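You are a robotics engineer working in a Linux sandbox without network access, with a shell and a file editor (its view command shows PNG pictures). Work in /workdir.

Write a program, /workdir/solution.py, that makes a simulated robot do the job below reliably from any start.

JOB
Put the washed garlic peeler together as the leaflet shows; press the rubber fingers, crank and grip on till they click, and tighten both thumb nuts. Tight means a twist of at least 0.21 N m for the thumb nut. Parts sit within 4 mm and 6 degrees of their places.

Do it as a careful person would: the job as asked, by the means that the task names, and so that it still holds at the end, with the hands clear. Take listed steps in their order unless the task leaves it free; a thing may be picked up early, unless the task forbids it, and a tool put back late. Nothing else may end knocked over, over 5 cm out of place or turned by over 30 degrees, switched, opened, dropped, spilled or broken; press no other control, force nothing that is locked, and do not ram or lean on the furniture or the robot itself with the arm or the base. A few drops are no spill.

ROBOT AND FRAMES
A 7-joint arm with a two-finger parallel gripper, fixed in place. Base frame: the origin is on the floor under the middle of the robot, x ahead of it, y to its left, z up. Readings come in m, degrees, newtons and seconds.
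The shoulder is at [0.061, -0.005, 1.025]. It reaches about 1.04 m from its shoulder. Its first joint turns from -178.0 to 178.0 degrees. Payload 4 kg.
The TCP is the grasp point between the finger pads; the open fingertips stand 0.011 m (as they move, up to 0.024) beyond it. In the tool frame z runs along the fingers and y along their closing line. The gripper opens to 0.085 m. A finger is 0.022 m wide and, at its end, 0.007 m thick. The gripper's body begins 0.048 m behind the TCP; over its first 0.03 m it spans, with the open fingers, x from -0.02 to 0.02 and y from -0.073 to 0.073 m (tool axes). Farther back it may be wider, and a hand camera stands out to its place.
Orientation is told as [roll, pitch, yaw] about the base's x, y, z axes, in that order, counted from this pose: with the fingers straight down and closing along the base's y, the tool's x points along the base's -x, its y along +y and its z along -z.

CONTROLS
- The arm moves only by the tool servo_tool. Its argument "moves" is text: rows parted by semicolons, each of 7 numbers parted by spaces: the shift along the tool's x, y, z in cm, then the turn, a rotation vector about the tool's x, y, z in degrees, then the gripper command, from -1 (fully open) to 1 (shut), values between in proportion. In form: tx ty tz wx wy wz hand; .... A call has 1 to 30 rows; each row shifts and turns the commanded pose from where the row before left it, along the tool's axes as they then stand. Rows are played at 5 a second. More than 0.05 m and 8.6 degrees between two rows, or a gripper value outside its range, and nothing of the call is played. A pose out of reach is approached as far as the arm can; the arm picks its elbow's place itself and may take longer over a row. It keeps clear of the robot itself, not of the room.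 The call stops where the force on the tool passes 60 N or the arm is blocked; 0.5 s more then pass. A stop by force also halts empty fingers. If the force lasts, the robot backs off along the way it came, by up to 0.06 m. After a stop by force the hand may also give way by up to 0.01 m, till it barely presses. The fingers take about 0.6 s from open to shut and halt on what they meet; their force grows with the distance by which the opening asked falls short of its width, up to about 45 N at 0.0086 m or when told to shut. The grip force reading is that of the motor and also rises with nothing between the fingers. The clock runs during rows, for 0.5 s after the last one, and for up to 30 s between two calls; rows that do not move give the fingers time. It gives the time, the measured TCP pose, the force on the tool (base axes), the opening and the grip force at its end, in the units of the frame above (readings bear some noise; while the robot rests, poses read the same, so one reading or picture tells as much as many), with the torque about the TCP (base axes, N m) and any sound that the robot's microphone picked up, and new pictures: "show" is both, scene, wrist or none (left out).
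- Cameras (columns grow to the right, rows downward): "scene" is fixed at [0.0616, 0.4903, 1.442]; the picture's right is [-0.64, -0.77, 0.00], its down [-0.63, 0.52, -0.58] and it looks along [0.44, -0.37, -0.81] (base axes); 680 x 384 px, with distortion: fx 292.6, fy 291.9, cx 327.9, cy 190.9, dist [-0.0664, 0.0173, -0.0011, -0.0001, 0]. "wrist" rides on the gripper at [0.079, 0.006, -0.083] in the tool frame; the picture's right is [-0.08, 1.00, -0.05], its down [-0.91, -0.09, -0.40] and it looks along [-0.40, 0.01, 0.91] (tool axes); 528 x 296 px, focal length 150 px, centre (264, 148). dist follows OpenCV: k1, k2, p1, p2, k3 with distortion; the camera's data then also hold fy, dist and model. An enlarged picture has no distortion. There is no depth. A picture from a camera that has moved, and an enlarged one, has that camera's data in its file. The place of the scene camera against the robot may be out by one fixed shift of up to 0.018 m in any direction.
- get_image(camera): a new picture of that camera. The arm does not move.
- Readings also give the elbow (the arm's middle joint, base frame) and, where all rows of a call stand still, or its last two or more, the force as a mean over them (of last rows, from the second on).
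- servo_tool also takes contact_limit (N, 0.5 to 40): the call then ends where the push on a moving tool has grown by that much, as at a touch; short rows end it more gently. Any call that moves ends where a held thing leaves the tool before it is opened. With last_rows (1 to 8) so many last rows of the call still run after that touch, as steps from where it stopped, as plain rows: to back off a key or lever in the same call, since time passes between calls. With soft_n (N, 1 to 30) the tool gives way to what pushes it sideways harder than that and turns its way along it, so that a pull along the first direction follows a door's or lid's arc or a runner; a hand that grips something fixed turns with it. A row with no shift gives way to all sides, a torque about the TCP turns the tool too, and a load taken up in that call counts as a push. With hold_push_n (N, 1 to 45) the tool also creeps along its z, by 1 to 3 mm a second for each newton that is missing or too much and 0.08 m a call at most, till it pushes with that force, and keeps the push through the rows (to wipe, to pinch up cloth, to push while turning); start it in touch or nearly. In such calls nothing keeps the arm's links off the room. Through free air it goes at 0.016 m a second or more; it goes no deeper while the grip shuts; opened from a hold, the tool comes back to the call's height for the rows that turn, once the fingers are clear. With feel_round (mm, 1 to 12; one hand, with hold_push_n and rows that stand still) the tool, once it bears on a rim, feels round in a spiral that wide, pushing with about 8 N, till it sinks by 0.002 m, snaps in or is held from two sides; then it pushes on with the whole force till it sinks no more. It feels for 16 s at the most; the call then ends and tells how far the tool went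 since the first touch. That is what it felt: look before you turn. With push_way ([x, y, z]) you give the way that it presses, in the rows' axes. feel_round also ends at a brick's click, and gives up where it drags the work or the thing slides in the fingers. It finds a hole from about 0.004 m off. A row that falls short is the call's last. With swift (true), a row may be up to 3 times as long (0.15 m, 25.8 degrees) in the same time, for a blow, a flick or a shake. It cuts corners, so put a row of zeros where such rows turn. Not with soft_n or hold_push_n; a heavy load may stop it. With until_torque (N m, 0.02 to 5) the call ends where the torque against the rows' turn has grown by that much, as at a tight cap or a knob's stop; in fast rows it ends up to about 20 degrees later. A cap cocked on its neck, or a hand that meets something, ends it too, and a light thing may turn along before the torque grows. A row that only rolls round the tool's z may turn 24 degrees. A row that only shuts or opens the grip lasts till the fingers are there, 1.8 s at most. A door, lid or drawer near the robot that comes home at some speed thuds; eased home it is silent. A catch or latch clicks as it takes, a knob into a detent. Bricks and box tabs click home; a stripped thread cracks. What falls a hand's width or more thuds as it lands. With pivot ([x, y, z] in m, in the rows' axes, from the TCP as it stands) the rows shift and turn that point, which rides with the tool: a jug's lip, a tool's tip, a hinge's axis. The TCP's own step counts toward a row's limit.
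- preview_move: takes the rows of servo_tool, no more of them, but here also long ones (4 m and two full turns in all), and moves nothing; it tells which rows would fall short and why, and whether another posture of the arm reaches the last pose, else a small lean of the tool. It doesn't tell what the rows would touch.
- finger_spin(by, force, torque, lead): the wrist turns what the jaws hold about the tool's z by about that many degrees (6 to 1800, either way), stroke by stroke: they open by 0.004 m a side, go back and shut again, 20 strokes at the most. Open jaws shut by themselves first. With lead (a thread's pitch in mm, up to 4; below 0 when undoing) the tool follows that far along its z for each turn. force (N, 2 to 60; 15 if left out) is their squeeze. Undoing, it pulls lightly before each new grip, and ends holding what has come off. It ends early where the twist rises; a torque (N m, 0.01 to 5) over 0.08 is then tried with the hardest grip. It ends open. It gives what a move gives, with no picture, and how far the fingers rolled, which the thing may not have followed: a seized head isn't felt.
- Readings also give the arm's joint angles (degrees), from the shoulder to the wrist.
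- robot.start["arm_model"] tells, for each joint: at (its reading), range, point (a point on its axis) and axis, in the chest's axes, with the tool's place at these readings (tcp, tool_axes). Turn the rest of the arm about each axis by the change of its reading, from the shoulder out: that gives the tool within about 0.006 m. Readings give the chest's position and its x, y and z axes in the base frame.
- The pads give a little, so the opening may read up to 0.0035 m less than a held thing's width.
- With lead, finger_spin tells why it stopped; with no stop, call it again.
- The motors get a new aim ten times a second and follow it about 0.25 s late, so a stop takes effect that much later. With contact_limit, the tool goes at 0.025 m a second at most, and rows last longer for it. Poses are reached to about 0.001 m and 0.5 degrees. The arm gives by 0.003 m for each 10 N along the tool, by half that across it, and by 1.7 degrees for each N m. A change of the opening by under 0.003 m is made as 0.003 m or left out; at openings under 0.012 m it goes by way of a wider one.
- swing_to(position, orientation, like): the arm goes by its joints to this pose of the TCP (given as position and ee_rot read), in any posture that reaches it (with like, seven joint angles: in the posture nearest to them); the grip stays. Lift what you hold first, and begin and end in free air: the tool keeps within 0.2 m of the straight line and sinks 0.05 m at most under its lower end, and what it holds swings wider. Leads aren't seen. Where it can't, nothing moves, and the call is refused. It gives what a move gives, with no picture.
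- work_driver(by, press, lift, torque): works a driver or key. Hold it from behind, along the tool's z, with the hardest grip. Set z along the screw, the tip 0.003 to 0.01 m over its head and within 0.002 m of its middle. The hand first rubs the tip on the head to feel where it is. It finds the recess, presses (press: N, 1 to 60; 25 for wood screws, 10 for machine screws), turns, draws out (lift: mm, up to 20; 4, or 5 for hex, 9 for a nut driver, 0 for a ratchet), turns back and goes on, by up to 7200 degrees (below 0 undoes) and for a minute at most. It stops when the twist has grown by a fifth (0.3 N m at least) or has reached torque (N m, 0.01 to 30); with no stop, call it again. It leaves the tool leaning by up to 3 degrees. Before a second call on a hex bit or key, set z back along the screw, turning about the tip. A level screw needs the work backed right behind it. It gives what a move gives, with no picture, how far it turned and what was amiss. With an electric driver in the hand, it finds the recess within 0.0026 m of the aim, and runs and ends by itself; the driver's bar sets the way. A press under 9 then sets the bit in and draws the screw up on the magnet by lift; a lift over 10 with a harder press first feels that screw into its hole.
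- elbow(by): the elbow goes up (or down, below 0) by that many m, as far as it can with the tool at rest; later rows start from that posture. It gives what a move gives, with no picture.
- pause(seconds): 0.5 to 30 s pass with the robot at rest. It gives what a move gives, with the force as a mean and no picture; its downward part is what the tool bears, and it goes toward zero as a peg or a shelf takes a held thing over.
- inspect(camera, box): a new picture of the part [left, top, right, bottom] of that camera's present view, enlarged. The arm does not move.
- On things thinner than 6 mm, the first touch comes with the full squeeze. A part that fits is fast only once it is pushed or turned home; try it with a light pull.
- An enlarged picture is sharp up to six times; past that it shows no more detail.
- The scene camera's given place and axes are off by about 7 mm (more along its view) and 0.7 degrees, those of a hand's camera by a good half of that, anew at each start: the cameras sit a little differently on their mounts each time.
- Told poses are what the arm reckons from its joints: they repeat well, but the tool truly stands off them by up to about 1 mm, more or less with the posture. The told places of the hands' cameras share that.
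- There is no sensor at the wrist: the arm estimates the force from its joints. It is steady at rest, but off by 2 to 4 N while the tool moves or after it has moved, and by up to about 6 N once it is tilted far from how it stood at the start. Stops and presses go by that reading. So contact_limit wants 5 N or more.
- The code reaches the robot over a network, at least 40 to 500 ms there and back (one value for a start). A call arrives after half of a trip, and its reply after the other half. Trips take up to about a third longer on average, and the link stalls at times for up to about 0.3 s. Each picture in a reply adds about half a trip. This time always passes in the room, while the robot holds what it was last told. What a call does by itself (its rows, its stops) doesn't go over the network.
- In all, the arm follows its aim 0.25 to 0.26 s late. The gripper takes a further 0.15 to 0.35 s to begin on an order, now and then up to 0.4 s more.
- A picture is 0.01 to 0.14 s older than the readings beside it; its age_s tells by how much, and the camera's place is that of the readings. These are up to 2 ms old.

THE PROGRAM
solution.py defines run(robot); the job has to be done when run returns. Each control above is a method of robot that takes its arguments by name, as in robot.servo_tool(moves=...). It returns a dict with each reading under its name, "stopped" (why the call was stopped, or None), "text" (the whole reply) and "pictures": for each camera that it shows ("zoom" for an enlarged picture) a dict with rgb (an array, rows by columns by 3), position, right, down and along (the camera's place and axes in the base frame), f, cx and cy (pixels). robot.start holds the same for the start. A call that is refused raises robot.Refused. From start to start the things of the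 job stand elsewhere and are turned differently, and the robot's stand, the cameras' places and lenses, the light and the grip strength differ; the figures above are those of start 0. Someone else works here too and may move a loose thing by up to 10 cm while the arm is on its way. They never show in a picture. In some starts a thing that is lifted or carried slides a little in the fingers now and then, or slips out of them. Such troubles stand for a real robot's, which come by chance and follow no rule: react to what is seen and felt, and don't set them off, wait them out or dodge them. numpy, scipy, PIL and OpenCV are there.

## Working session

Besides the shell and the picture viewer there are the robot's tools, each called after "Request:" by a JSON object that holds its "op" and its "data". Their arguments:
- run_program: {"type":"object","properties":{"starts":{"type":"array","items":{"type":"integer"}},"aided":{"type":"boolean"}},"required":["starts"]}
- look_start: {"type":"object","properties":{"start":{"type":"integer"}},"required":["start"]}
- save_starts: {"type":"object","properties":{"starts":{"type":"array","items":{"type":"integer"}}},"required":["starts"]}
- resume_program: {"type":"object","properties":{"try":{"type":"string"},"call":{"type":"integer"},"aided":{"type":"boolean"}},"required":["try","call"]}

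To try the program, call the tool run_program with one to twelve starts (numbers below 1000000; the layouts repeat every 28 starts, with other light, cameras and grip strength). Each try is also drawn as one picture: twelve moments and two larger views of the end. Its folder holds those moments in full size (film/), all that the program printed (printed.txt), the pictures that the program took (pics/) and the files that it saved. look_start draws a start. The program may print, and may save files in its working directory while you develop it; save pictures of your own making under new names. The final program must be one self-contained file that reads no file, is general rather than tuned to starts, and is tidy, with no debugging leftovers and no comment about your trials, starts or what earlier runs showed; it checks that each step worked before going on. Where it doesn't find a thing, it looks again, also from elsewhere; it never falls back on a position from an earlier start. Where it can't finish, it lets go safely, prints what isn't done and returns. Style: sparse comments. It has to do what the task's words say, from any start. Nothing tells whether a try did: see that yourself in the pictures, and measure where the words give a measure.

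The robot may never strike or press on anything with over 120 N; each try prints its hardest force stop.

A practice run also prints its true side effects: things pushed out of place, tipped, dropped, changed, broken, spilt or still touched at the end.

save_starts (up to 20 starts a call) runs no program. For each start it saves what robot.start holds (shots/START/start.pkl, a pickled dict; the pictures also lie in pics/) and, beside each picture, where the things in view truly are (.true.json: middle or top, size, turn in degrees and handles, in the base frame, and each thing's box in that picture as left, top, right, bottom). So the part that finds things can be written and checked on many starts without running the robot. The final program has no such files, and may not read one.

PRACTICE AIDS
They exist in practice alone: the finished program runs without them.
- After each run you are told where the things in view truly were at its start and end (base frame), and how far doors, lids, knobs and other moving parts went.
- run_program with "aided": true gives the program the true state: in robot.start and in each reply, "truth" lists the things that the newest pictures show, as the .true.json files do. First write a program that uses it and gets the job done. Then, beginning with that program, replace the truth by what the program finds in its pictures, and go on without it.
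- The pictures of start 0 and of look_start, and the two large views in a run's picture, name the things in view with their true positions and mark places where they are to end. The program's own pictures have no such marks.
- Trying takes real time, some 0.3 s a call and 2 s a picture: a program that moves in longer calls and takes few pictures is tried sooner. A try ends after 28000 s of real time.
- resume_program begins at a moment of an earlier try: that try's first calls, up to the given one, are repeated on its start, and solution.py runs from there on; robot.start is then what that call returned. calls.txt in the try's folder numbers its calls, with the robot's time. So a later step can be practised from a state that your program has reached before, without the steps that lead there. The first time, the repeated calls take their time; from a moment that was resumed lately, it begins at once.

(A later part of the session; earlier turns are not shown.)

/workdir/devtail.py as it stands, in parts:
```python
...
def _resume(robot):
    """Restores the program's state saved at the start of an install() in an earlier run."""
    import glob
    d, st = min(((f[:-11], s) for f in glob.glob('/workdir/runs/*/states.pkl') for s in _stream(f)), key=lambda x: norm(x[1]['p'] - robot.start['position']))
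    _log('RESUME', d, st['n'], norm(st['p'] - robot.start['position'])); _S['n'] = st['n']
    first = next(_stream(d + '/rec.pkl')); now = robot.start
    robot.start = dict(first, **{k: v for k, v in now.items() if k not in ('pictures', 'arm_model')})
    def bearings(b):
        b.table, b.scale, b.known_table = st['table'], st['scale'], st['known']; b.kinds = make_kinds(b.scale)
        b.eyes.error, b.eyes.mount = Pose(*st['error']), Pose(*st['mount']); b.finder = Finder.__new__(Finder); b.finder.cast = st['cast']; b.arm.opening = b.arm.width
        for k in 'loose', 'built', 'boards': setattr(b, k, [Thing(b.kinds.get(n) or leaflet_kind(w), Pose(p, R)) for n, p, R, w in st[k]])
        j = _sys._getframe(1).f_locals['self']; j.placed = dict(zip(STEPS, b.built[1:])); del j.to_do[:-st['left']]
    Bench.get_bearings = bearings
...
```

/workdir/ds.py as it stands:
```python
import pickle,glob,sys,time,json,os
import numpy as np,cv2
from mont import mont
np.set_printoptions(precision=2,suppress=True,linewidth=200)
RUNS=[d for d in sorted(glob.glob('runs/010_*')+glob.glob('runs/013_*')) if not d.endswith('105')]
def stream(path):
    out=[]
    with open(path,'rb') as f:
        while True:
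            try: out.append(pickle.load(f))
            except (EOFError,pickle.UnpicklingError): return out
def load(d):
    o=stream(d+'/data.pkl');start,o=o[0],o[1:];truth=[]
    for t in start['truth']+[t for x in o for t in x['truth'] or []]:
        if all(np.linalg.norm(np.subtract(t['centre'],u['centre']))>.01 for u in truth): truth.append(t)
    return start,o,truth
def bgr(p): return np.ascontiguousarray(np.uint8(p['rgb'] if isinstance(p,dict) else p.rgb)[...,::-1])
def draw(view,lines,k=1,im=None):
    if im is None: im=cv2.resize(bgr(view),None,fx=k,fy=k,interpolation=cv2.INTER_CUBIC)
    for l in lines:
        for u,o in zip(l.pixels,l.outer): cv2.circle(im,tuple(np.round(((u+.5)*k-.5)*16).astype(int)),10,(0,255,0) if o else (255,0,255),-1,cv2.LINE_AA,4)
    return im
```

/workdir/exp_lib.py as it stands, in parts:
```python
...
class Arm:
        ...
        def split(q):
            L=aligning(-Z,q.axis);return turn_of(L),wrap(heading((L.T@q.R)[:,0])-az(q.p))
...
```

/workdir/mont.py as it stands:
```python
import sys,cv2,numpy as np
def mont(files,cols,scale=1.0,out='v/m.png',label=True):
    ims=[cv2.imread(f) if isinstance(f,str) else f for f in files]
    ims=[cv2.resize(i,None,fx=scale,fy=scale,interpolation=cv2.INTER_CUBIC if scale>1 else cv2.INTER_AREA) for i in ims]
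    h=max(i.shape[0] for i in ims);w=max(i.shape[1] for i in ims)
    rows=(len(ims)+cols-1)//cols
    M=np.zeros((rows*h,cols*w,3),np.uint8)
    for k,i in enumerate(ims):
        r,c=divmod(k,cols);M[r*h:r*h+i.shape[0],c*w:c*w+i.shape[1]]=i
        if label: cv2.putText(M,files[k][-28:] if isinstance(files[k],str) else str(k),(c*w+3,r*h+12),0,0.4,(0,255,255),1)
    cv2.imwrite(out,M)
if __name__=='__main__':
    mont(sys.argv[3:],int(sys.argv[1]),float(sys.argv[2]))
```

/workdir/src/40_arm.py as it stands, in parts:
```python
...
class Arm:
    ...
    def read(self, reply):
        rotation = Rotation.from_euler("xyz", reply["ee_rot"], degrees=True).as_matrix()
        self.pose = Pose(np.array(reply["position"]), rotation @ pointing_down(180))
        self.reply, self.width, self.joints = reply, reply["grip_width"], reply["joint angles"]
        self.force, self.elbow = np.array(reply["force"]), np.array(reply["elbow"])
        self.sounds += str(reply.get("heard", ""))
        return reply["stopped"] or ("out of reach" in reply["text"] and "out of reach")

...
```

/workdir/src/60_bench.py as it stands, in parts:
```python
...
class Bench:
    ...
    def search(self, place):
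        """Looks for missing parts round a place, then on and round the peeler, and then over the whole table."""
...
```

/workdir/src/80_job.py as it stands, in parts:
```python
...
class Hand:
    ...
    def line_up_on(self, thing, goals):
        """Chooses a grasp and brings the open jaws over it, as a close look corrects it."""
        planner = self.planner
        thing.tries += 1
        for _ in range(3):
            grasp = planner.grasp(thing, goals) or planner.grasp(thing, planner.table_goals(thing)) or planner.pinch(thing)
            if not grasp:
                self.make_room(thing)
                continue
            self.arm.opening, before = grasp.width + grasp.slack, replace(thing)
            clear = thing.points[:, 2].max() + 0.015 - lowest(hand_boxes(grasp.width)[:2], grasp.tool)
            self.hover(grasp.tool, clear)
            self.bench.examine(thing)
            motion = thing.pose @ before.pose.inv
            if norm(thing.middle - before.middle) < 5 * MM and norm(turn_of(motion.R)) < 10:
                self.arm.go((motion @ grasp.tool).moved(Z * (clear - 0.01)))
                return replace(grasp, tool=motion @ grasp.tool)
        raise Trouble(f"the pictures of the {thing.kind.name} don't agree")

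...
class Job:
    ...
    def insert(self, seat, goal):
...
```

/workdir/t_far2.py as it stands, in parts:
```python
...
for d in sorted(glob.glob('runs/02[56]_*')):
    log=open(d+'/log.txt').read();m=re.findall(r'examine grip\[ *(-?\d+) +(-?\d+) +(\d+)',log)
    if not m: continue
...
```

Request:
{"op": "run_program", "data": {"starts": [173,174,175,176,177,178,179,180,181,182], "aided": true}}

```text
start 173: the program ran to its end; ended at 3149 s after 1905 calls; force stops 0; side effects: none; picture: runs/027_start173/film.png
truly, at the start (base frame, m): peeler base middle [0.569, -0.21, 0.798], turned -91.0 degrees; skin pan middle [0.371, -0.378, 0.755], turned 158.0 degrees; thrust collar middle [0.393, -0.074, 0.75], turned 142.0 degrees; rotor middle [0.406, 0.024, 0.794], turned -169.0 degrees; peeler drum middle [0.522, -0.39, 0.779], turned -20.0 degrees; peeler lid middle [0.391, -0.168, 0.756], turned -122.0 degrees; brass bush middle [0.341, -0.077, 0.752], turned 113.0 degrees; feed stopper middle [0.546, -0.066, 0.756], turned -164.0 degrees; rubber finger middle [0.573, 0.073, 0.752], turned 8.0 degrees; rubber finger middle [0.576, 0.125, 0.752], turned -8.0 degrees; rubber finger middle [0.368, 0.212, 0.752], turned 110.0 degrees; rubber finger middle [0.601, 0.002, 0.752], turned -54.0 degrees; rubber finger middle [0.465, -0.608, 0.752], turned 172.0 degrees; rubber finger middle [0.637, 0.274, 0.752], turned -73.0 degrees; thumb nut middle [0.278, -0.213, 0.751], turned 152.0 degrees; thumb nut middle [0.299, -0.134, 0.751], turned 91.0 degrees
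truly, at the end (base frame, m): peeler base middle [0.569, -0.21, 0.798], turned -91.0 degrees; skin pan middle [0.568, -0.21, 0.768], turned 83.0 degrees; rotor middle [0.569, -0.209, 0.829], turned -173.0 degrees; peeler drum middle [0.537, -0.304, 0.807], turned 22.0 degrees; peeler lid middle [0.391, -0.168, 0.756], turned -122.0 degrees; brass bush middle [0.341, -0.077, 0.752], turned 113.0 degrees; feed stopper middle [0.546, -0.062, 0.756], turned -162.0 degrees; rubber finger middle [0.534, -0.214, 0.798], turned -44.0 degrees; rubber finger middle [0.548, -0.181, 0.798], turned 3.0 degrees; rubber finger middle [0.583, -0.177, 0.798], turned 70.0 degrees; rubber finger middle [0.604, -0.205, 0.798], turned -2.0 degrees; rubber finger middle [0.555, -0.242, 0.798], turned 62.0 degrees; rubber finger middle [0.59, -0.238, 0.798], turned 141.0 degrees; thumb nut middle [0.278, -0.213, 0.751], turned 152.0 degrees; thumb nut middle [0.299, -0.134, 0.751], turned 91.0 degrees; crank middle [0.395, -0.561, 0.754], turned 11.0 degrees
Trying again: the arm was stopped on its way: the held thing left the tool
Trying again: the arm was stopped on its way: the held thing left the tool
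Trying again: the arm was stopped on its way: the held thing left the tool
Trying again: the arm was stopped on its way: the held thing left the tool
Trying again: the arm was stopped on its way: the held thing left the tool
Trying again: the arm was stopped on its way: the held thing left the tool
Trying again: the arm was stopped on its way: the held thing left the tool
Trying again: the arm was stopped on its way: the held thing left the tool
Trying again: the arm was stopped on its way: the held thing left the tool
Trying again: the arm was stopped on its way: the held thing left the tool
Trying again: the drum isn't found
Trying again: the drum isn't found
Trying again: the drum isn't found
Trying again: the drum isn't found
Trying again: the drum isn't found
Trying again: the drum isn't found
Trying again: the drum isn't found
Stopped: the drum isn't found. Not done: drum, lid, bush, stopper, nut, nut, crank, grip

start 174: the program ran to its end; ended at 1752 s after 938 calls; force stops 0; side effects: none; picture: runs/027_start174/film.png
truly, at the start (base frame, m): peeler base middle [0.441, -0.114, 0.799], turned -87.0 degrees; skin pan middle [0.347, -0.368, 0.755], turned 70.0 degrees; thrust collar middle [0.341, -0.231, 0.75], turned -125.0 degrees; rotor middle [0.349, 0.086, 0.795], turned 103.0 degrees; peeler drum middle [0.563, -0.307, 0.78], turned -68.0 degrees; peeler lid middle [0.522, 0.172, 0.756], turned -2.0 degrees; brass bush middle [0.34, -0.031, 0.752], turned 67.0 degrees; feed stopper middle [0.586, -0.026, 0.756], turned 113.0 degrees; rubber finger middle [0.667, 0.169, 0.752], turned -65.0 degrees; rubber finger middle [0.551, -0.553, 0.752], turned -58.0 degrees; rubber finger middle [0.294, 0.197, 0.752], turned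 173.0 degrees; rubber finger middle [0.682, -0.158, 0.752], turned 16.0 degrees; rubber finger middle [0.341, 0.19, 0.752], turned 173.0 degrees; rubber finger middle [0.317, -0.145, 0.752], turned 174.0 degrees; thumb nut middle [0.439, 0.081, 0.751], turned 45.0 degrees; thumb nut middle [0.452, 0.345, 0.751], turned 27.0 degrees
truly, at the end (base frame, m): peeler base middle [0.442, -0.114, 0.799], turned -87.0 degrees; skin pan middle [0.441, -0.114, 0.768], turned 130.0 degrees; rotor middle [0.442, -0.113, 0.832], turned 103.0 degrees; peeler drum middle [0.442, -0.113, 0.797], turned -68.0 degrees; peeler lid middle [0.442, -0.114, 0.844], turned 93.0 degrees; feed stopper middle [0.481, -0.112, 0.856], turned 38.0 degrees; thumb nut middle [0.437, -0.034, 0.845], turned 59.0 degrees; thumb nut middle [0.446, -0.194, 0.845], turned 106.0 degrees; crank middle [0.442, -0.084, 0.881], turned 90.0 degrees; crank grip middle [0.441, -0.056, 0.893], turned -93.0 degrees; leaflet middle [0.811, -0.061, 0.872], turned -89.0 degrees
Trying again: the arm was stopped on its way: the held thing left the tool
Trying again: the arm was stopped on its way: the held thing left the tool
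Trying again: the arm was stopped on its way: the held thing left the tool
Trying again: the arm was stopped on its way: the held thing left the tool
Trying again: the arm was stopped on its way: the held thing left the tool
The peeler is together and both nuts are tight.

start 175: the program ran to its end; ended at 2065 s after 1101 calls; force stops 0; side effects: none; picture: runs/027_start175/film.png
truly, at the start (base frame, m): peeler base middle [0.481, -0.156, 0.794], turned -92.0 degrees; skin pan middle [0.489, 0.067, 0.75], turned -68.0 degrees; thrust collar middle [0.656, -0.303, 0.745], turned -40.0 degrees; rotor middle [0.483, -0.418, 0.789], turned -149.0 degrees; peeler drum middle [0.505, 0.298, 0.775], turned 74.0 degrees; peeler lid middle [0.307, -0.299, 0.751], turned -72.0 degrees; brass bush middle [0.629, -0.232, 0.747], turned -86.0 degrees; feed stopper middle [0.312, 0.093, 0.751], turned -19.0 degrees; rubber finger middle [0.681, -0.137, 0.747], turned 42.0 degrees; rubber finger middle [0.276, 0.007, 0.747], turned 9.0 degrees; rubber finger middle [0.476, -0.561, 0.747], turned -8.0 degrees; rubber finger middle [0.747, 0.168, 0.747], turned -137.0 degrees; rubber finger middle [0.612, -0.13, 0.747], turned -82.0 degrees; rubber finger middle [0.577, -0.19, 0.747], turned 0.0 degrees; thumb nut middle [0.679, 0.184, 0.746], turned -94.0 degrees; thumb nut middle [0.404, 0.034, 0.746], turned 121.0 degrees
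truly, at the end (base frame, m): peeler base middle [0.481, -0.156, 0.794], turned -92.0 degrees; skin pan middle [0.481, -0.156, 0.763], turned -129.0 degrees; rotor middle [0.482, -0.156, 0.825], turned -151.0 degrees; peeler drum middle [0.482, -0.155, 0.791], turned -3.0 degrees; peeler lid middle [0.482, -0.156, 0.838], turned 88.0 degrees; brass bush middle [0.482, -0.156, 0.834], turned -126.0 degrees; feed stopper middle [0.517, -0.157, 0.858], turned -116.0 degrees; thumb nut middle [0.478, -0.235, 0.839], turned 122.0 degrees; thumb nut middle [0.484, -0.077, 0.839], turned -29.0 degrees; crank middle [0.481, -0.187, 0.863], turned 83.0 degrees; crank grip middle [0.397, 0.188, 0.752], turned 9.0 degrees
Trying again: the arm was stopped on its way: the held thing left the tool
Trying again: the arm was stopped on its way: the held thing left the tool
Trying again: the arm was stopped on its way: the held thing left the tool
Trying again: the finger isn't where it was seen
Trying again: the arm was stopped on its way: the held thing left the tool
Trying again: the arm was stopped on its way: the held thing left the tool
Trying again: the arm was stopped on its way: the held thing left the tool
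Trying again: the arm was stopped on its way: the held thing left the tool
Trying again: the arm was stopped on its way: the held thing left the tool
Trying again: the arm was stopped on its way: the held thing left the tool
Trying again: the arm was stopped on its way: the held thing left the tool
Trying again: the crank isn't where it was seen
Trying again: the crank isn't where it was seen
Trying again: the crank isn't where it was seen
Trying again: the crank isn't where it was seen
Trying again: the crank isn't where it was seen
Trying again: the crank isn't where it was seen
Trying again: the crank isn't where it was seen
Stopped: the crank isn't where it was seen. Not done: crank, grip

start 176: the program ran to its end; ended at 183 s after 114 calls; force stops 0; side effects: none; picture: runs/027_start176/film.png
truly, at the start (base frame, m): peeler base middle [0.515, -0.212, 0.802], turned 179.0 degrees; skin pan middle [0.563, 0.0, 0.758], turned -117.0 degrees; thrust collar middle [0.328, -0.122, 0.753], turned 64.0 degrees; rotor middle [0.576, -0.396, 0.798], turned -142.0 degrees; peeler drum middle [0.375, 0.038, 0.783], turned -113.0 degrees; peeler lid middle [0.355, -0.485, 0.759], turned -58.0 degrees; brass bush middle [0.707, 0.131, 0.755], turned -158.0 degrees; feed stopper middle [0.494, 0.205, 0.759], turned -174.0 degrees; rubber finger middle [0.651, -0.189, 0.754], turned 18.0 degrees; rubber finger middle [0.389, 0.145, 0.754], turned -2.0 degrees; rubber finger middle [0.488, -0.609, 0.754], turned 131.0 degrees; rubber finger middle [0.356, -0.217, 0.754], turned 170.0 degrees; rubber finger middle [0.427, -0.039, 0.754], turned -59.0 degrees; rubber finger middle [0.542, 0.102, 0.754], turned -129.0 degrees; thumb nut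 middle [0.699, 0.052, 0.754], turned 0.0 degrees; thumb nut middle [0.498, -0.107, 0.754], turned -77.0 degrees
truly, at the end (base frame, m): peeler base middle [0.515, -0.212, 0.802], turned 179.0 degrees; skin pan middle [0.488, -0.324, 0.765], turned -147.0 degrees; thrust collar middle [0.328, -0.122, 0.753], turned 64.0 degrees; rotor middle [0.576, -0.396, 0.798], turned -142.0 degrees; peeler drum middle [0.375, 0.038, 0.783], turned -113.0 degrees; peeler lid middle [0.355, -0.485, 0.759], turned -58.0 degrees; brass bush middle [0.707, 0.131, 0.755], turned -158.0 degrees; feed stopper middle [0.494, 0.205, 0.759], turned -174.0 degrees; rubber finger middle [0.651, -0.189, 0.754], turned 18.0 degrees; rubber finger middle [0.389, 0.145, 0.754], turned -2.0 degrees; rubber finger middle [0.488, -0.609, 0.754], turned 131.0 degrees; rubber finger middle [0.356, -0.217, 0.754], turned 170.0 degrees; rubber finger middle [0.427, -0.039, 0.754], turned -59.0 degrees; rubber finger middle [0.542, 0.102, 0.754], turned -129.0 degrees; thumb nut middle [0.699, 0.052, 0.754], turned 0.0 degrees; thumb nut middle [0.498, -0.107, 0.754], turned -77.0 degrees
Trying again: the arm was stopped on its way: the held thing left the tool
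Trying again: the jaws don't get down round the pan
Trying again: the jaws don't get down round the pan
Trying again: the jaws don't get down round the pan
Trying again: the jaws don't get down round the pan
Trying again: the jaws don't get down round the pan
Trying again: the jaws don't get down round the pan
Trying again: the jaws don't get down round the pan
Stopped: the jaws don't get down round the pan. Not done: pan, collar, rotor, finger, finger, finger, finger, finger, finger, drum, lid, bush, stopper, nut, nut, crank, grip

start 177: the program ran to its end; ended at 1686 s after 914 calls; force stops 1, the hardest at 63 N; side effects: none; picture: runs/027_start177/film.png
truly, at the start (base frame, m): peeler base middle [0.389, 0.356, 0.792], turned -55.0 degrees; skin pan middle [0.483, 0.128, 0.749], turned -51.0 degrees; rotor middle [0.076, 0.559, 0.788], turned 21.0 degrees; peeler drum middle [0.63, 0.269, 0.773], turned 59.0 degrees; peeler lid middle [0.239, 0.536, 0.75], turned -28.0 degrees; brass bush middle [0.514, 0.272, 0.747], turned -103.0 degrees; feed stopper middle [0.554, 0.356, 0.75], turned 88.0 degrees; rubber finger middle [0.206, 0.28, 0.746], turned -109.0 degrees; rubber finger middle [0.395, 0.626, 0.746], turned -173.0 degrees; rubber finger middle [0.761, 0.292, 0.746], turned -146.0 degrees; rubber finger middle [0.299, 0.649, 0.746], turned -43.0 degrees; thumb nut middle [0.441, 0.489, 0.745], turned 51.0 degrees; crank middle [0.632, 0.031, 0.748], turned 2.0 degrees; crank grip middle [0.74, 0.037, 0.751], turned 13.0 degrees
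truly, at the end (base frame, m): peeler base middle [0.39, 0.356, 0.792], turned -55.0 degrees; skin pan middle [0.391, 0.356, 0.762], turned -19.0 degrees; rotor middle [0.391, 0.356, 0.823], turned 11.0 degrees; peeler drum middle [0.392, 0.357, 0.79], turned -2.0 degrees; peeler lid middle [0.391, 0.356, 0.836], turned -55.0 degrees; brass bush middle [0.391, 0.356, 0.833], turned -13.0 degrees; feed stopper middle [0.361, 0.335, 0.847], turned 117.0 degrees; thumb nut middle [0.346, 0.419, 0.837], turned 130.0 degrees; thumb nut middle [0.435, 0.293, 0.837], turned 143.0 degrees; crank middle [0.554, 0.006, 0.749], turned 37.0 degrees; crank grip middle [0.74, 0.037, 0.751], turned 13.0 degrees
Trying again: the arm was stopped on its way: the held thing left the tool
Trying again: the arm was stopped on its way: stopped in row 12: the held thing left the tool; the commanded pose is now the measured one
Trying again: the arm was stopped on its way: the held thing left the tool
Trying again: the arm was stopped on its way: stopped in row 1: the held thing left the tool; the commanded pose is now the measured one
Trying again: the arm was stopped on its way: the held thing left the tool
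Trying again: the crank isn't where it was seen
Trying again: the crank isn't where it was seen
Trying again: the crank isn't where it was seen
Trying again: the crank isn't where it was seen
Trying again: the crank isn't where it was seen
Trying again: the crank isn't where it was seen
Trying again: the crank lies where it can't be taken
Stopped: the arm was stopped on its way: stopped in row 3: the force on the tool passed its limit at 63 N (the readings are from after the stop); the commanded pose is now the measured one. Not done: crank, grip

start 178: the program ran to its end; ended at 1700 s after 958 calls; force stops 0; side effects: none; picture: runs/027_start178/film.png
truly, at the start (base frame, m): peeler base middle [0.098, 0.496, 0.803], turned 3.0 degrees; skin pan middle [-0.146, 0.532, 0.76], turned 122.0 degrees; thrust collar middle [-0.331, 0.511, 0.755], turned -179.0 degrees; rotor middle [-0.154, 0.336, 0.799], turned -4.0 degrees; peeler drum middle [0.24, 0.675, 0.785], turned -171.0 degrees; peeler lid middle [0.303, 0.454, 0.761], turned 176.0 degrees; brass bush middle [0.154, 0.372, 0.758], turned 144.0 degrees; feed stopper middle [0.371, 0.579, 0.761], turned -174.0 degrees; rubber finger middle [0.071, 0.606, 0.757], turned 165.0 degrees; rubber finger middle [-0.316, 0.586, 0.757], turned -93.0 degrees; rubber finger middle [-0.279, 0.495, 0.757], turned 11.0 degrees; rubber finger middle [0.08, 0.374, 0.757], turned -5.0 degrees; rubber finger middle [0.04, 0.664, 0.757], turned -62.0 degrees; rubber finger middle [-0.047, 0.318, 0.757], turned -89.0 degrees; thumb nut middle [-0.094, 0.413, 0.756], turned -173.0 degrees; thumb nut middle [0.054, 0.316, 0.756], turned -65.0 degrees
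truly, at the end (base frame, m): peeler base middle [0.098, 0.496, 0.803], turned 3.0 degrees; skin pan middle [0.099, 0.497, 0.773], turned -148.0 degrees; rotor middle [0.098, 0.496, 0.834], turned 2.0 degrees; peeler drum middle [0.098, 0.497, 0.801], turned -174.0 degrees; peeler lid middle [0.098, 0.496, 0.847], turned -177.0 degrees; brass bush middle [0.098, 0.496, 0.844], turned 53.0 degrees; feed stopper middle [0.097, 0.533, 0.858], turned 162.0 degrees; thumb nut middle [0.179, 0.498, 0.868], turned -67.0 degrees; thumb nut middle [0.176, 0.5, 0.855], turned -105.0 degrees; crank middle [0.427, 0.482, 0.759], turned 106.0 degrees; crank grip middle [0.51, 0.545, 0.762], turned -129.0 degrees
Trying again: the arm was stopped on its way: the held thing left the tool
Trying again: the arm was stopped on its way: the held thing left the tool
Trying again: the arm was stopped on its way: the held thing left the tool
Trying again: the arm was stopped on its way: the held thing left the tool
Trying again: the arm was stopped on its way: the held thing left the tool
Trying again: the arm was stopped on its way: the held thing left the tool
Trying again: the arm was stopped on its way: the held thing left the tool
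Trying again: the arm was stopped on its way: the held thing left the tool
Trying again: the arm was stopped on its way: the held thing left the tool
Trying again: the nut doesn't go on
Trying again: the nut doesn't go on
Trying again: the nut doesn't go on
Trying again: the nut doesn't go on
Trying again: the arm was stopped on its way: the held thing left the tool
Trying again: the nut lies where it can't be taken
Trying again: the nut lies where it can't be taken
Stopped: the nut lies where it can't be taken. Not done: nut, nut, crank, grip

start 179: the program ran to its end; ended at 247 s after 142 calls; force stops 0; side effects: none; picture: runs/027_start179/film.png
truly, at the start (base frame, m): peeler base middle [0.514, -0.048, 0.794], turned -178.0 degrees; skin pan middle [0.503, 0.212, 0.749], turned 180.0 degrees; thrust collar middle [0.46, 0.086, 0.744], turned 24.0 degrees; rotor middle [0.315, 0.193, 0.79], turned -124.0 degrees; peeler drum middle [0.532, -0.213, 0.775], turned -97.0 degrees; peeler lid middle [0.353, -0.329, 0.75], turned 36.0 degrees; brass bush middle [0.411, -0.192, 0.747], turned 91.0 degrees; feed stopper middle [0.574, -0.313, 0.75], turned -103.0 degrees; rubber finger middle [0.31, -0.099, 0.746], turned 82.0 degrees; rubber finger middle [0.439, 0.313, 0.746], turned 155.0 degrees; rubber finger middle [0.326, -0.033, 0.746], turned -40.0 degrees; rubber finger middle [0.651, 0.246, 0.746], turned -116.0 degrees; rubber finger middle [0.564, 0.08, 0.746], turned -92.0 degrees; rubber finger middle [0.283, 0.012, 0.746], turned 33.0 degrees; thumb nut middle [0.379, -0.133, 0.745], turned 20.0 degrees; thumb nut middle [0.371, 0.327, 0.745], turned 85.0 degrees
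truly, at the end (base frame, m): peeler base middle [0.514, -0.048, 0.794], turned -178.0 degrees; skin pan middle [0.49, 0.096, 0.757], turned 157.0 degrees; rotor middle [0.315, 0.193, 0.79], turned -124.0 degrees; peeler drum middle [0.532, -0.213, 0.775], turned -97.0 degrees; peeler lid middle [0.353, -0.329, 0.75], turned 36.0 degrees; brass bush middle [0.411, -0.192, 0.747], turned 91.0 degrees; feed stopper middle [0.574, -0.313, 0.75], turned -103.0 degrees; rubber finger middle [0.31, -0.099, 0.746], turned 82.0 degrees; rubber finger middle [0.439, 0.313, 0.746], turned 155.0 degrees; rubber finger middle [0.326, -0.033, 0.746], turned -40.0 degrees; rubber finger middle [0.651, 0.246, 0.746], turned -116.0 degrees; rubber finger middle [0.56, 0.051, 0.746], turned 117.0 degrees; rubber finger middle [0.283, 0.012, 0.746], turned 33.0 degrees; thumb nut middle [0.379, -0.133, 0.745], turned 20.0 degrees; thumb nut middle [0.371, 0.327, 0.745], turned 85.0 degrees; crank middle [0.679, -0.198, 0.748], turned 138.0 degrees
Trying again: the arm was stopped on its way: the held thing left the tool
Trying again: the jaws don't get down round the pan
Trying again: the jaws don't get down round the pan
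Trying again: the jaws don't get down round the pan
Trying again: the jaws don't get down round the pan
Trying again: the jaws don't get down round the pan
Trying again: the jaws don't get down round the pan
Trying again: the jaws don't get down round the pan
Stopped: the jaws don't get down round the pan. Not done: pan, collar, rotor, finger, finger, finger, finger, finger, finger, drum, lid, bush, stopper, nut, nut, crank, grip

start 180: the program ran to its end; ended at 1066 s after 659 calls; force stops 0; side effects: none; picture: runs/027_start180/film.png
truly, at the start (base frame, m): peeler base middle [0.472, 0.296, 0.804], turned -42.0 degrees; skin pan middle [0.386, 0.462, 0.76], turned -22.0 degrees; thrust collar middle [0.777, 0.19, 0.755], turned -99.0 degrees; rotor middle [0.211, 0.313, 0.8], turned -55.0 degrees; peeler drum middle [0.615, 0.363, 0.785], turned 64.0 degrees; peeler lid middle [0.55, 0.0, 0.761], turned -22.0 degrees; brass bush middle [0.402, 0.171, 0.758], turned 115.0 degrees; feed stopper middle [0.364, 0.643, 0.761], turned -37.0 degrees; rubber finger middle [0.283, 0.175, 0.757], turned -164.0 degrees; rubber finger middle [0.308, 0.253, 0.757], turned 62.0 degrees; rubber finger middle [0.238, 0.49, 0.757], turned 0.0 degrees; rubber finger middle [0.29, 0.535, 0.757], turned -4.0 degrees; rubber finger middle [0.721, -0.079, 0.757], turned 46.0 degrees; rubber finger middle [0.37, 0.227, 0.757], turned 41.0 degrees; thumb nut middle [0.487, 0.557, 0.756], turned 161.0 degrees; thumb nut middle [0.075, 0.445, 0.756], turned 124.0 degrees
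truly, at the end (base frame, m): peeler base middle [0.472, 0.296, 0.804], turned -42.0 degrees; skin pan middle [0.472, 0.296, 0.773], turned 83.0 degrees; rotor middle [0.471, 0.296, 0.836], turned -50.0 degrees; peeler drum middle [0.473, 0.296, 0.802], turned 154.0 degrees; peeler lid middle [0.471, 0.296, 0.849], turned 138.0 degrees; brass bush middle [0.414, 0.148, 0.762], turned 50.0 degrees; feed stopper middle [0.364, 0.643, 0.761], turned -37.0 degrees; thumb nut middle [0.487, 0.557, 0.756], turned 161.0 degrees; thumb nut middle [0.075, 0.445, 0.756], turned 124.0 degrees; crank middle [0.723, 0.253, 0.759], turned 61.0 degrees; crank grip middle [0.768, 0.128, 0.762], turned 17.0 degrees
Trying again: the arm was stopped on its way: the held thing left the tool
Trying again: the arm was stopped on its way: the held thing left the tool
Trying again: the arm was stopped on its way: the held thing left the tool
Trying again: the bush isn't where it was seen
Trying again: the bush isn't where it was seen
Trying again: the bush isn't where it was seen
Trying again: the bush isn't where it was seen
Trying again: the bush lies where it can't be taken
Trying again: the bush isn't where it was seen
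Trying again: the bush isn't where it was seen
Stopped: the bush isn't where it was seen. Not done: bush, stopper, nut, nut, crank, grip

start 181: the program ran to its end; ended at 1533 s after 855 calls; force stops 0; side effects: none; picture: runs/027_start181/film.png
truly, at the start (base frame, m): peeler base middle [0.484, 0.379, 0.801], turned -124.0 degrees; skin pan middle [0.611, 0.034, 0.756], turned 163.0 degrees; thrust collar middle [0.321, 0.347, 0.751], turned -168.0 degrees; rotor middle [0.694, 0.34, 0.797], turned 87.0 degrees; peeler drum middle [0.193, 0.449, 0.782], turned 156.0 degrees; peeler lid middle [0.358, 0.552, 0.757], turned 83.0 degrees; brass bush middle [0.291, 0.671, 0.753], turned 166.0 degrees; feed stopper middle [0.106, 0.639, 0.757], turned 105.0 degrees; rubber finger middle [0.334, 0.28, 0.752], turned -32.0 degrees; rubber finger middle [0.423, 0.207, 0.752], turned -158.0 degrees; rubber finger middle [0.31, 0.774, 0.752], turned -118.0 degrees; rubber finger middle [0.192, 0.614, 0.752], turned 68.0 degrees; rubber finger middle [0.317, 0.237, 0.752], turned 126.0 degrees; rubber finger middle [0.818, 0.27, 0.752], turned -7.0 degrees; thumb nut middle [0.176, 0.58, 0.752], turned -115.0 degrees; thumb nut middle [0.555, 0.214, 0.752], turned -97.0 degrees
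truly, at the end (base frame, m): peeler base middle [0.484, 0.379, 0.801], turned -124.0 degrees; skin pan middle [0.485, 0.379, 0.769], turned -106.0 degrees; rotor middle [0.485, 0.379, 0.835], turned 89.0 degrees; peeler drum middle [0.485, 0.38, 0.799], turned 112.0 degrees; peeler lid middle [0.485, 0.379, 0.848], turned 56.0 degrees; brass bush middle [0.486, 0.379, 0.845], turned -14.0 degrees; feed stopper middle [0.52, 0.357, 0.87], turned 84.0 degrees; thumb nut middle [0.531, 0.447, 0.853], turned -74.0 degrees; crank middle [0.834, 0.188, 0.755], turned -127.0 degrees; crank grip middle [0.606, 0.187, 0.757], turned -177.0 degrees
Trying again: the arm was stopped on its way: the held thing left the tool
Trying again: the arm was stopped on its way: the held thing left the tool
Trying again: the arm was stopped on its way: the held thing left the tool
Trying again: the arm was stopped on its way: the held thing left the tool
Trying again: the arm was stopped on its way: the held thing left the tool
Trying again: the stopper isn't where it was seen
Trying again: the arm was stopped on its way: the held thing left the tool
Trying again: the arm was stopped on its way: the held thing left the tool
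Trying again: the arm was stopped on its way: the held thing left the tool
Trying again: the nut lies where it can't be taken
Trying again: the nut lies where it can't be taken
Trying again: the nut lies where it can't be taken
Trying again: the nut lies where it can't be taken
Trying again: the nut lies where it can't be taken
Stopped: the nut lies where it can't be taken. Not done: nut, crank, grip

start 182: the program ran to its end; ended at 790 s after 470 calls; force stops 0; side effects: peeler rotor was dropped, not set down; picture: runs/027_start182/film.png
truly, at the start (base frame, m): peeler base middle [0.519, 0.324, 0.795], turned -23.0 degrees; skin pan middle [0.351, 0.579, 0.75], turned 41.0 degrees; thrust collar middle [0.604, 0.427, 0.745], turned 43.0 degrees; rotor middle [0.252, 0.38, 0.79], turned 10.0 degrees; peeler drum middle [0.727, 0.258, 0.775], turned 144.0 degrees; peeler lid middle [0.573, 0.06, 0.751], turned -73.0 degrees; brass bush middle [0.195, 0.512, 0.748], turned -16.0 degrees; feed stopper middle [0.675, 0.402, 0.751], turned 55.0 degrees; rubber finger middle [0.479, 0.167, 0.747], turned 76.0 degrees; rubber finger middle [0.304, 0.706, 0.747], turned -120.0 degrees; rubber finger middle [0.252, 0.527, 0.747], turned -129.0 degrees; rubber finger middle [0.46, 0.498, 0.747], turned 68.0 degrees; rubber finger middle [0.377, 0.351, 0.747], turned 57.0 degrees; rubber finger middle [0.354, 0.281, 0.747], turned -179.0 degrees; thumb nut middle [0.444, 0.23, 0.746], turned -107.0 degrees; thumb nut middle [0.411, 0.434, 0.746], turned -31.0 degrees
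truly, at the end (base frame, m): peeler base middle [0.519, 0.324, 0.795], turned -23.0 degrees; skin pan middle [0.519, 0.324, 0.763], turned -48.0 degrees; thrust collar middle [0.519, 0.324, 0.77], turned 49.0 degrees; rotor middle [0.37, 0.295, 0.805], turned 11.0 degrees; peeler drum middle [0.727, 0.258, 0.775], turned 144.0 degrees; peeler lid middle [0.573, 0.06, 0.751], turned -73.0 degrees; brass bush middle [0.195, 0.512, 0.748], turned -16.0 degrees; feed stopper middle [0.675, 0.402, 0.751], turned 55.0 degrees; rubber finger middle [0.479, 0.167, 0.747], turned 76.0 degrees; rubber finger middle [0.304, 0.706, 0.747], turned -120.0 degrees; rubber finger middle [0.252, 0.527, 0.747], turned -129.0 degrees; rubber finger middle [0.46, 0.498, 0.747], turned 68.0 degrees; rubber finger middle [0.377, 0.351, 0.747], turned 57.0 degrees; thumb nut middle [0.444, 0.23, 0.746], turned -107.0 degrees; thumb nut middle [0.411, 0.434, 0.746], turned -31.0 degrees; crank middle [0.823, 0.124, 0.749], turned 157.0 degrees
Trying again: the arm was stopped on its way: the held thing left the tool
Trying again: the pan didn't come up
Trying again: the arm was stopped on its way: the held thing left the tool
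Trying again: the arm was stopped on its way: the held thing left the tool
Trying again: the arm was stopped on its way: the held thing left the tool
Trying again: the rotor isn't where it was seen
Trying again: the rotor isn't where it was seen
Trying again: the rotor isn't where it was seen
Trying again: the rotor isn't where it was seen
Trying again: the rotor isn't where it was seen
Trying again: the rotor isn't where it was seen
Trying again: the rotor isn't where it was seen
Stopped: the rotor isn't where it was seen. Not done: rotor, finger, finger, finger, finger, finger, finger, drum, lid, bush, stopper, nut, nut, crank, grip
```

```bash
cd /workdir && export OMP_NUM_THREADS=1 && cat > lastpic.py <<'E'
# lastpic.py GLOB cols scale : last close look (examine/trouble) of each failed run
from ds import *
import re
ims=[]
for d in sorted(glob.glob('runs/'+sys.argv[1])):
    if 'Stopped' not in open(d+'/printed.txt').read(): continue
    rec=[c for c in stream(d+'/rec.pkl') if isinstance(c,dict) or not isinstance(c[2],str)]
    L=[l for l in open(d+'/log.txt') if 'TROUBLE' in l or ' examine' in l]
    k=max(i for i,l in enumerate(L) if 'left the tool' in l);n=int(L[k+1].split()[0])
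    n=max(m for m,r in enumerate(rec[:n+1]) if m and r[2]['pictures'])
    im=np.ascontiguousarray(cv2.imdecode(list(rec[n][2]['pictures'].values())[0]['rgb'],1)[...,::-1]);cv2.putText(im,d[-3:]+':%d'%n,(4,30),0,1,(0,255,255),2);ims.append(im)
mont(ims,int(sys.argv[2]),float(sys.argv[3]),label=False)
E
python lastpic.py '027_*' 3 0.9; grep -c INJECTED runs/027_*/log.txt | tr '\n' ' '
```

```text
runs/027_start173/log.txt:10 runs/027_start174/log.txt:5 runs/027_start175/log.txt:10 runs/027_start176/log.txt:1 runs/027_start177/log.txt:3 runs/027_start178/log.txt:10 runs/027_start179/log.txt:1 runs/027_start180/log.txt:3 runs/027_start181/log.txt:8 runs/027_start182/log.txt:4 
```

View /workdir/v/m.png

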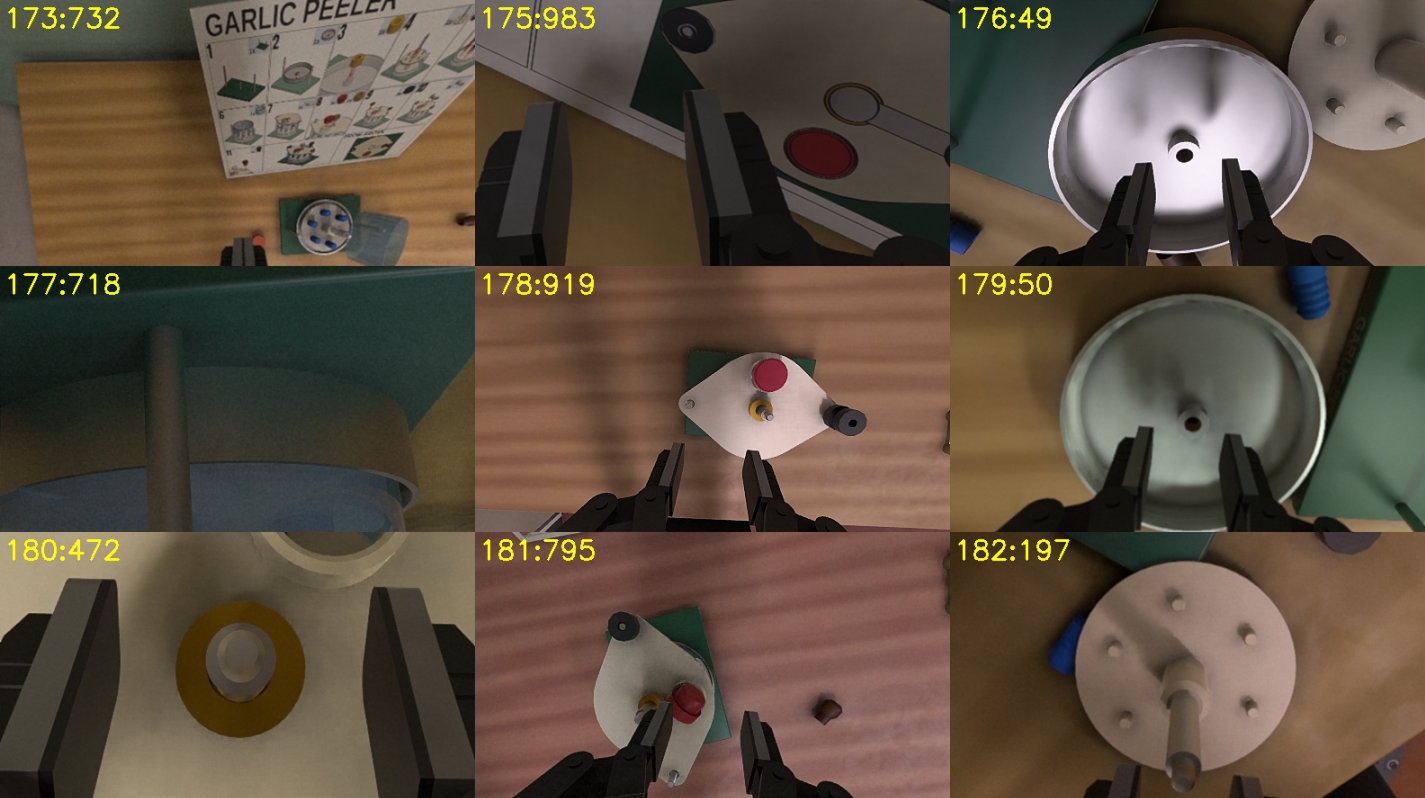

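```bash
cd /workdir && for s in 175 181; do echo == $s; awk '/mount bush/{f=1} f{print} /mount stopper/{exit}' runs/027_start$s/log.txt | grep -v "elbow\|  > servo_tool {} " | cut -c1-190 | grep -v "candidates.*s0\.[0-3].*s0\.[0-3].*s0\.[0-3].*s0\.[0-3]" | tail -32; done
```

```text
== 175
 706 1093.3 p178 search missing []
 708 1100.5 p179 grasp cost 1.3 att [ 0.  0.  0. 59.] w32 r0.41
 710 1103.8 p180 examine stopper[468   5 749] tilt0 s0.97
 714 1108.8 p181 check_hold stopper change [ 0.6 -0.1 -0.3] [ 0.1 -0.3  0. ] score 0.73 w 31.2
 715 1110.1 p181 fetch stopper tool err [-0.  -0.6  0.5] [ 0.1  0.1 -0.1] width 31.2/31.9 j [-15  37 -22 112  23  35  37]
 715 1110.1 p181 INJECTED DROP w0.0
 716 1114.8 p181 TROUBLE the arm was stopped on its way: the held thing left the tool
 721 1120.8 p183 candidates stopper[408  36 750] tilt0 s0.41, stopper[407  36 750] tilt180 s0.39, stopper[408  38 754] tilt71 s0.35, stopper[407  29 754] tilt90 s0.25, stopper[ 227 -212  750
 721 1120.8 p183 candidates stopper[ 495 -237  763] tilt180 s0.44, stopper[ 493 -237  767] tilt71 s0.42, stopper[ 523 -234  763] tilt0 s0.18, stopper[ 525 -235  763] tilt180 s0.18, stopper[5
 721 1120.8 p183 candidates stopper[ 461 -201  842] tilt180 s0.64, stopper[ 459 -202  842] tilt0 s0.62, stopper[ 461 -202  845] tilt71 s0.54, stopper[ 459 -198  846] tilt90 s0.36, stopper[ 4
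 721 1120.8 p183 search missing []
 723 1128.5 p184 grasp cost 15.0 att [ 22.  20.   0. -48.] w32 r0.45
 725 1132.2 p185 examine stopper[ 456 -197  841] tilt0 s0.65
 725 1132.2 p185 grasp cost 1.2 att [  0.   0.   0. -64.] w32 r0.44
 727 1134.8 p186 examine stopper[ 458 -203  841] tilt0 s0.82
 727 1134.8 p186 grasp cost 1.2 att [  0.   0.   0. -63.] w32 r0.45
 729 1136.6 p187 examine stopper[ 458 -202  841] tilt0 s0.81
 733 1141.5 p188 check_hold stopper change [-1.3  0.  -0.5] [ 0.1 -3.6  0. ] score 0.85 w 31.9
 734 1143.0 p188 fetch stopper tool err [-0.2  0.1  0.4] [ 0.  -0.  -0.2] width 31.9/31.9 j [-25  29   3 100  -2  51 -61]
 737 1148.0 p189 sight lid moved [-0.2 -0. ] score 0.94
 740 1150.7 p190 check_hold stopper* change [0. 0. 0.] [0. 0. 0.] score 1.08 w 31.9
 742 1154.3 p190    > servo_tool {'contact_limit': 8} z878.4 F [-1.1, 0.8, -2.6] w31.9 stopped in row 8: touch
 743 1155.9 p190    > servo_tool {'contact_limit': 8} z878.2 F [-0.9, 0.6, -2.4] w31.9 stopped in row 4: touch
 743 1155.9 p190 lower err [ 0.1 -0.6  6.9] [ 0.2 -0.2 -0.1] F [-0.9  0.6 -2.4]
 744 1155.9 p191 check_hold stopper* change [0. 0. 0.] [0. 0. 0.] score 1.07 w 31.9
 749 1162.1 p191 press way [ -2.    1.1 -12. ] now [-0.2 -0.3  0.5] [0. 0. 0.] F [-0.4  0.6 -3.4]
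 753 1167.4 p191    > servo_tool {'contact_limit': 8} z900.0 F [0.1, 1.1, -4.0] w0.0 stopped in row 5: touch
 754 1168.9 p191    > servo_tool {'contact_limit': 8} z899.7 F [0.2, 1.7, -4.2] w0.0 stopped in row 5: touch
 764 1180.8 p191 press way [ -4.7   2.5 -27. ] now [0.1 0.5 0.1] [0.1 0.2 0.3] F [ 0.8  1.1 -4. ]
 765 1181.9 p191 press_on end [ 0.8  0.9 15.8]
 766 1181.9 p192 glance True [-1.6  0.   0. ] [0. 0. 0.] score 0.84
 766 1181.9 p192 mount stopper cpu 88 TRUE feed stopper [-1.1  0.3 10.5] tilt 61 ======
== 181
 574  991.6 p139 TROUBLE the arm was stopped on its way: the held thing left the tool
 583 1004.8 p143 candidates stopper[555 219 756] tilt0 s0.40, stopper[557 217 756] tilt180 s0.39, stopper[602 194 760] tilt90 s0.31, stopper[554 219 760] tilt71 s0.30, stopper[600 195 756] t
 595 1030.3 p149 candidates nut[177 580 750] tilt0 s0.89, grip[607 187 756] tilt90 s0.85, nut[556 213 751] tilt0 s0.83, crank[835 187 753] tilt0 s0.81, stopper[285 310 756] tilt0 s0.73
 595 1030.3 p149 take_stock nut[177 580 750] tilt0 s0.89, grip[607 187 756] tilt90 s0.85, nut[556 213 751] tilt0 s0.83, crank[835 187 753] tilt0 s0.81, stopper[285 310 756] tilt0 s0.73, leaf
 595 1030.3 p149 search missing []
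 597 1037.0 p150 grasp cost 1.3 att [  0.   0.   0. -24.] w34 r0.38
 599 1040.0 p151 TROUBLE the stopper isn't where it was seen
 604 1047.3 p153 candidates stopper[285 309 756] tilt0 s0.67, stopper[284 310 756] tilt180 s0.64, stopper[283 311 760] tilt71 s0.55, stopper[182 577 756] tilt180 s0.34, stopper[283 310 760] 
 608 1054.5 p155 candidates stopper[287 315 760] tilt90 s0.58, stopper[284 317 756] tilt0 s0.49, stopper[555 219 756] tilt0 s0.39, stopper[556 218 756] tilt180 s0.38, stopper[605 191 756] ti
 620 1079.5 p161 candidates nut[178 580 751] tilt0 s0.89, grip[607 187 756] tilt90 s0.85, nut[556 214 751] tilt0 s0.82, crank[835 187 753] tilt0 s0.80, stopper[286 310 756] tilt0 s0.72
 620 1079.5 p161 candidates stopper[286 310 756] tilt0 s0.72, stopper[286 310 760] tilt71 s0.60, stopper[284 308 756] tilt180 s0.54, stopper[286 310 760] tilt90 s0.49, stopper[607 187 756] t
 620 1079.5 p161 take_stock nut[178 580 751] tilt0 s0.89, grip[607 187 756] tilt90 s0.85, nut[556 214 751] tilt0 s0.82, crank[835 187 753] tilt0 s0.80, leaflet[708 588 873] tilt60 s0.82 MISS
 632 1102.2 p167 candidates grip[607 187 756] tilt90 s0.85, nut[178 580 751] tilt0 s0.85, nut[556 214 751] tilt0 s0.82, crank[835 187 754] tilt0 s0.79, stopper[285 310 756] tilt0 s0.74
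 632 1102.2 p167 take_stock grip[607 187 756] tilt90 s0.85, nut[178 580 751] tilt0 s0.85, nut[556 214 751] tilt0 s0.82, crank[835 187 754] tilt0 s0.79, stopper[285 310 756] tilt0 s0.74, leaf
 632 1102.2 p167 search missing []
 634 1108.5 p168 grasp cost 1.3 att [ 0.  0.  0. 66.] w34 r0.38
 636 1112.4 p169 examine stopper[285 310 756] tilt0 s0.60
 640 1118.2 p170 check_hold stopper change [-0.7 -0.5 -0.3] [ 0.1 -0.5  0. ] score 0.42 w 34.4
 641 1120.0 p170 fetch stopper tool err [-0.1 -0.6  0.5] [ 0.1 -0.  -0. ] width 34.4/33.5 j [ 44  33 -14 117  15  31  52]
 644 1127.0 p171 sight lid moved [ 0.6 -0.3] score 0.94
 647 1130.1 p172 check_hold stopper* change [0. 0. 0.] [0. 0. 0.] score 0.86 w 34.4
 649 1134.2 p172    > servo_tool {'contact_limit': 8} z890.8 F [-0.1, -1.5, 0.0] w34.4 stopped in row 7: touch
 650 1136.3 p172    > servo_tool {'contact_limit': 8} z890.0 F [0.2, -2.8, 1.2] w34.4 stopped in row 6: touch
 650 1136.3 p172 lower err [-0.3  0.1  7.6] [-0.  -0.1  0.2] F [ 0.2 -2.8  1.2]
 651 1136.3 p173 check_hold stopper* change [0. 0. 0.] [0. 0. 0.] score 0.68 w 34.4
 657 1144.9 p173 press way [ -1.3  -2.4 -15. ] now [ 0.2 -0.5  0.2] [ 0.  -0.  -0.5] F [ 0.3 -1.5 -0.2]
 661 1151.6 p173    > servo_tool {'contact_limit': 8} z909.6 F [-0.1, -2.1, 0.4] w0.0 stopped in row 5: touch
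 662 1153.3 p173    > servo_tool {'contact_limit': 8} z909.6 F [0.3, -1.8, -0.5] w0.0 stopped in row 5: touch
 674 1169.9 p173 press way [ -3.3  -5.9 -33. ] now [-0.8  1.  -0.2] [-0.1  0.3 -0. ] F [ 2.6 -2.2  0. ]
 675 1171.2 p173 press_on end [-0.   1.1 14.6]
 676 1171.2 p174 glance True [-0.3  0.   0. ] [-0.  0.  0.] score 0.69
 676 1171.2 p174 mount stopper cpu 84 TRUE feed stopper [ 1.8  0.9 11.6] tilt 101 ======
```

```bash
cd /workdir && python - <<'E'
import glob,re,collections
D=collections.defaultdict(list);S=collections.defaultdict(list)
for f in sorted(glob.glob('runs/02[567]_*/log.txt')):
    name=None
    for l in open(f):
        m=re.search(r'check_hold (\w+)',l)
        if m: name=m[1]
        m=re.search(r'press_on end \[.* (-?[\d.]+) *\]',l)
        if m: D[name].append(round(float(m[1]),1))
        m=re.search(r'lower err \[[^\]]* (-?[\d.]+) *\]',l)
        if m and name in('bush','stopper','collar','crank','grip'): S[name].append(round(float(m[1])-1.5))
for k,v in D.items(): print(k,sorted(v))
for k,v in S.items(): print('short',k,sorted(collections.Counter(v).items()))
E
python - <<'E'
import sys;sys.path.insert(0,'/workdir')
from ds import *
r=stream('/workdir/runs/027_start176/rec.pkl');print(r[0]['truth'][1])
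E
```

```text
bush [-4.5, -3.7, -3.4, -2.7, -2.6, -2.5, -2.5, -1.7, -0.8, -0.8, -0.6, -0.4, 0.0, 0.1, 0.3, 0.4, 0.5, 0.5, 0.6, 0.6, 0.6, 0.7, 1.0, 2.2]
stopper [-4.0, -3.8, -3.5, -3.5, -3.4, -3.1, -3.1, -3.0, -2.9, -2.8, -2.8, -2.7, -2.5, -2.5, -2.5, -1.6, -1.1, 0.1, 0.7, 0.9, 0.9, 1.7, 14.6, 15.8]
finger [-28.9, -8.7, -7.7, -6.0, -5.5, -5.1, -4.9, -4.8, -4.8, -4.8, -4.6, -4.6, -4.4, -4.3, -4.3, -3.4]
crank [-4.2, -3.7, -3.2]
rotor [-2.6]
pan [-0.5]
short collar [(-2, 1), (-1, 7), (0, 24)]
short bush [(1, 1), (2, 3), (3, 7), (4, 12), (5, 1), (6, 1), (9, 1), (12, 1), (16, 1), (33, 1), (38, 1), (44, 4)]
short stopper [(2, 1), (3, 5), (4, 4), (5, 10), (6, 2), (7, 1), (8, 1)]
short crank [(0, 19), (1, 1)]
short grip [(-1, 8), (0, 12)]
{'name': 'skin pan', 'centre': [0.563, 0.0, 0.758], 'size': [0.126, 0.126, 0.021], 'yaw': -117.0, 'tilt': 0, 'foot_top_z': [0.747, 0.768]}
```

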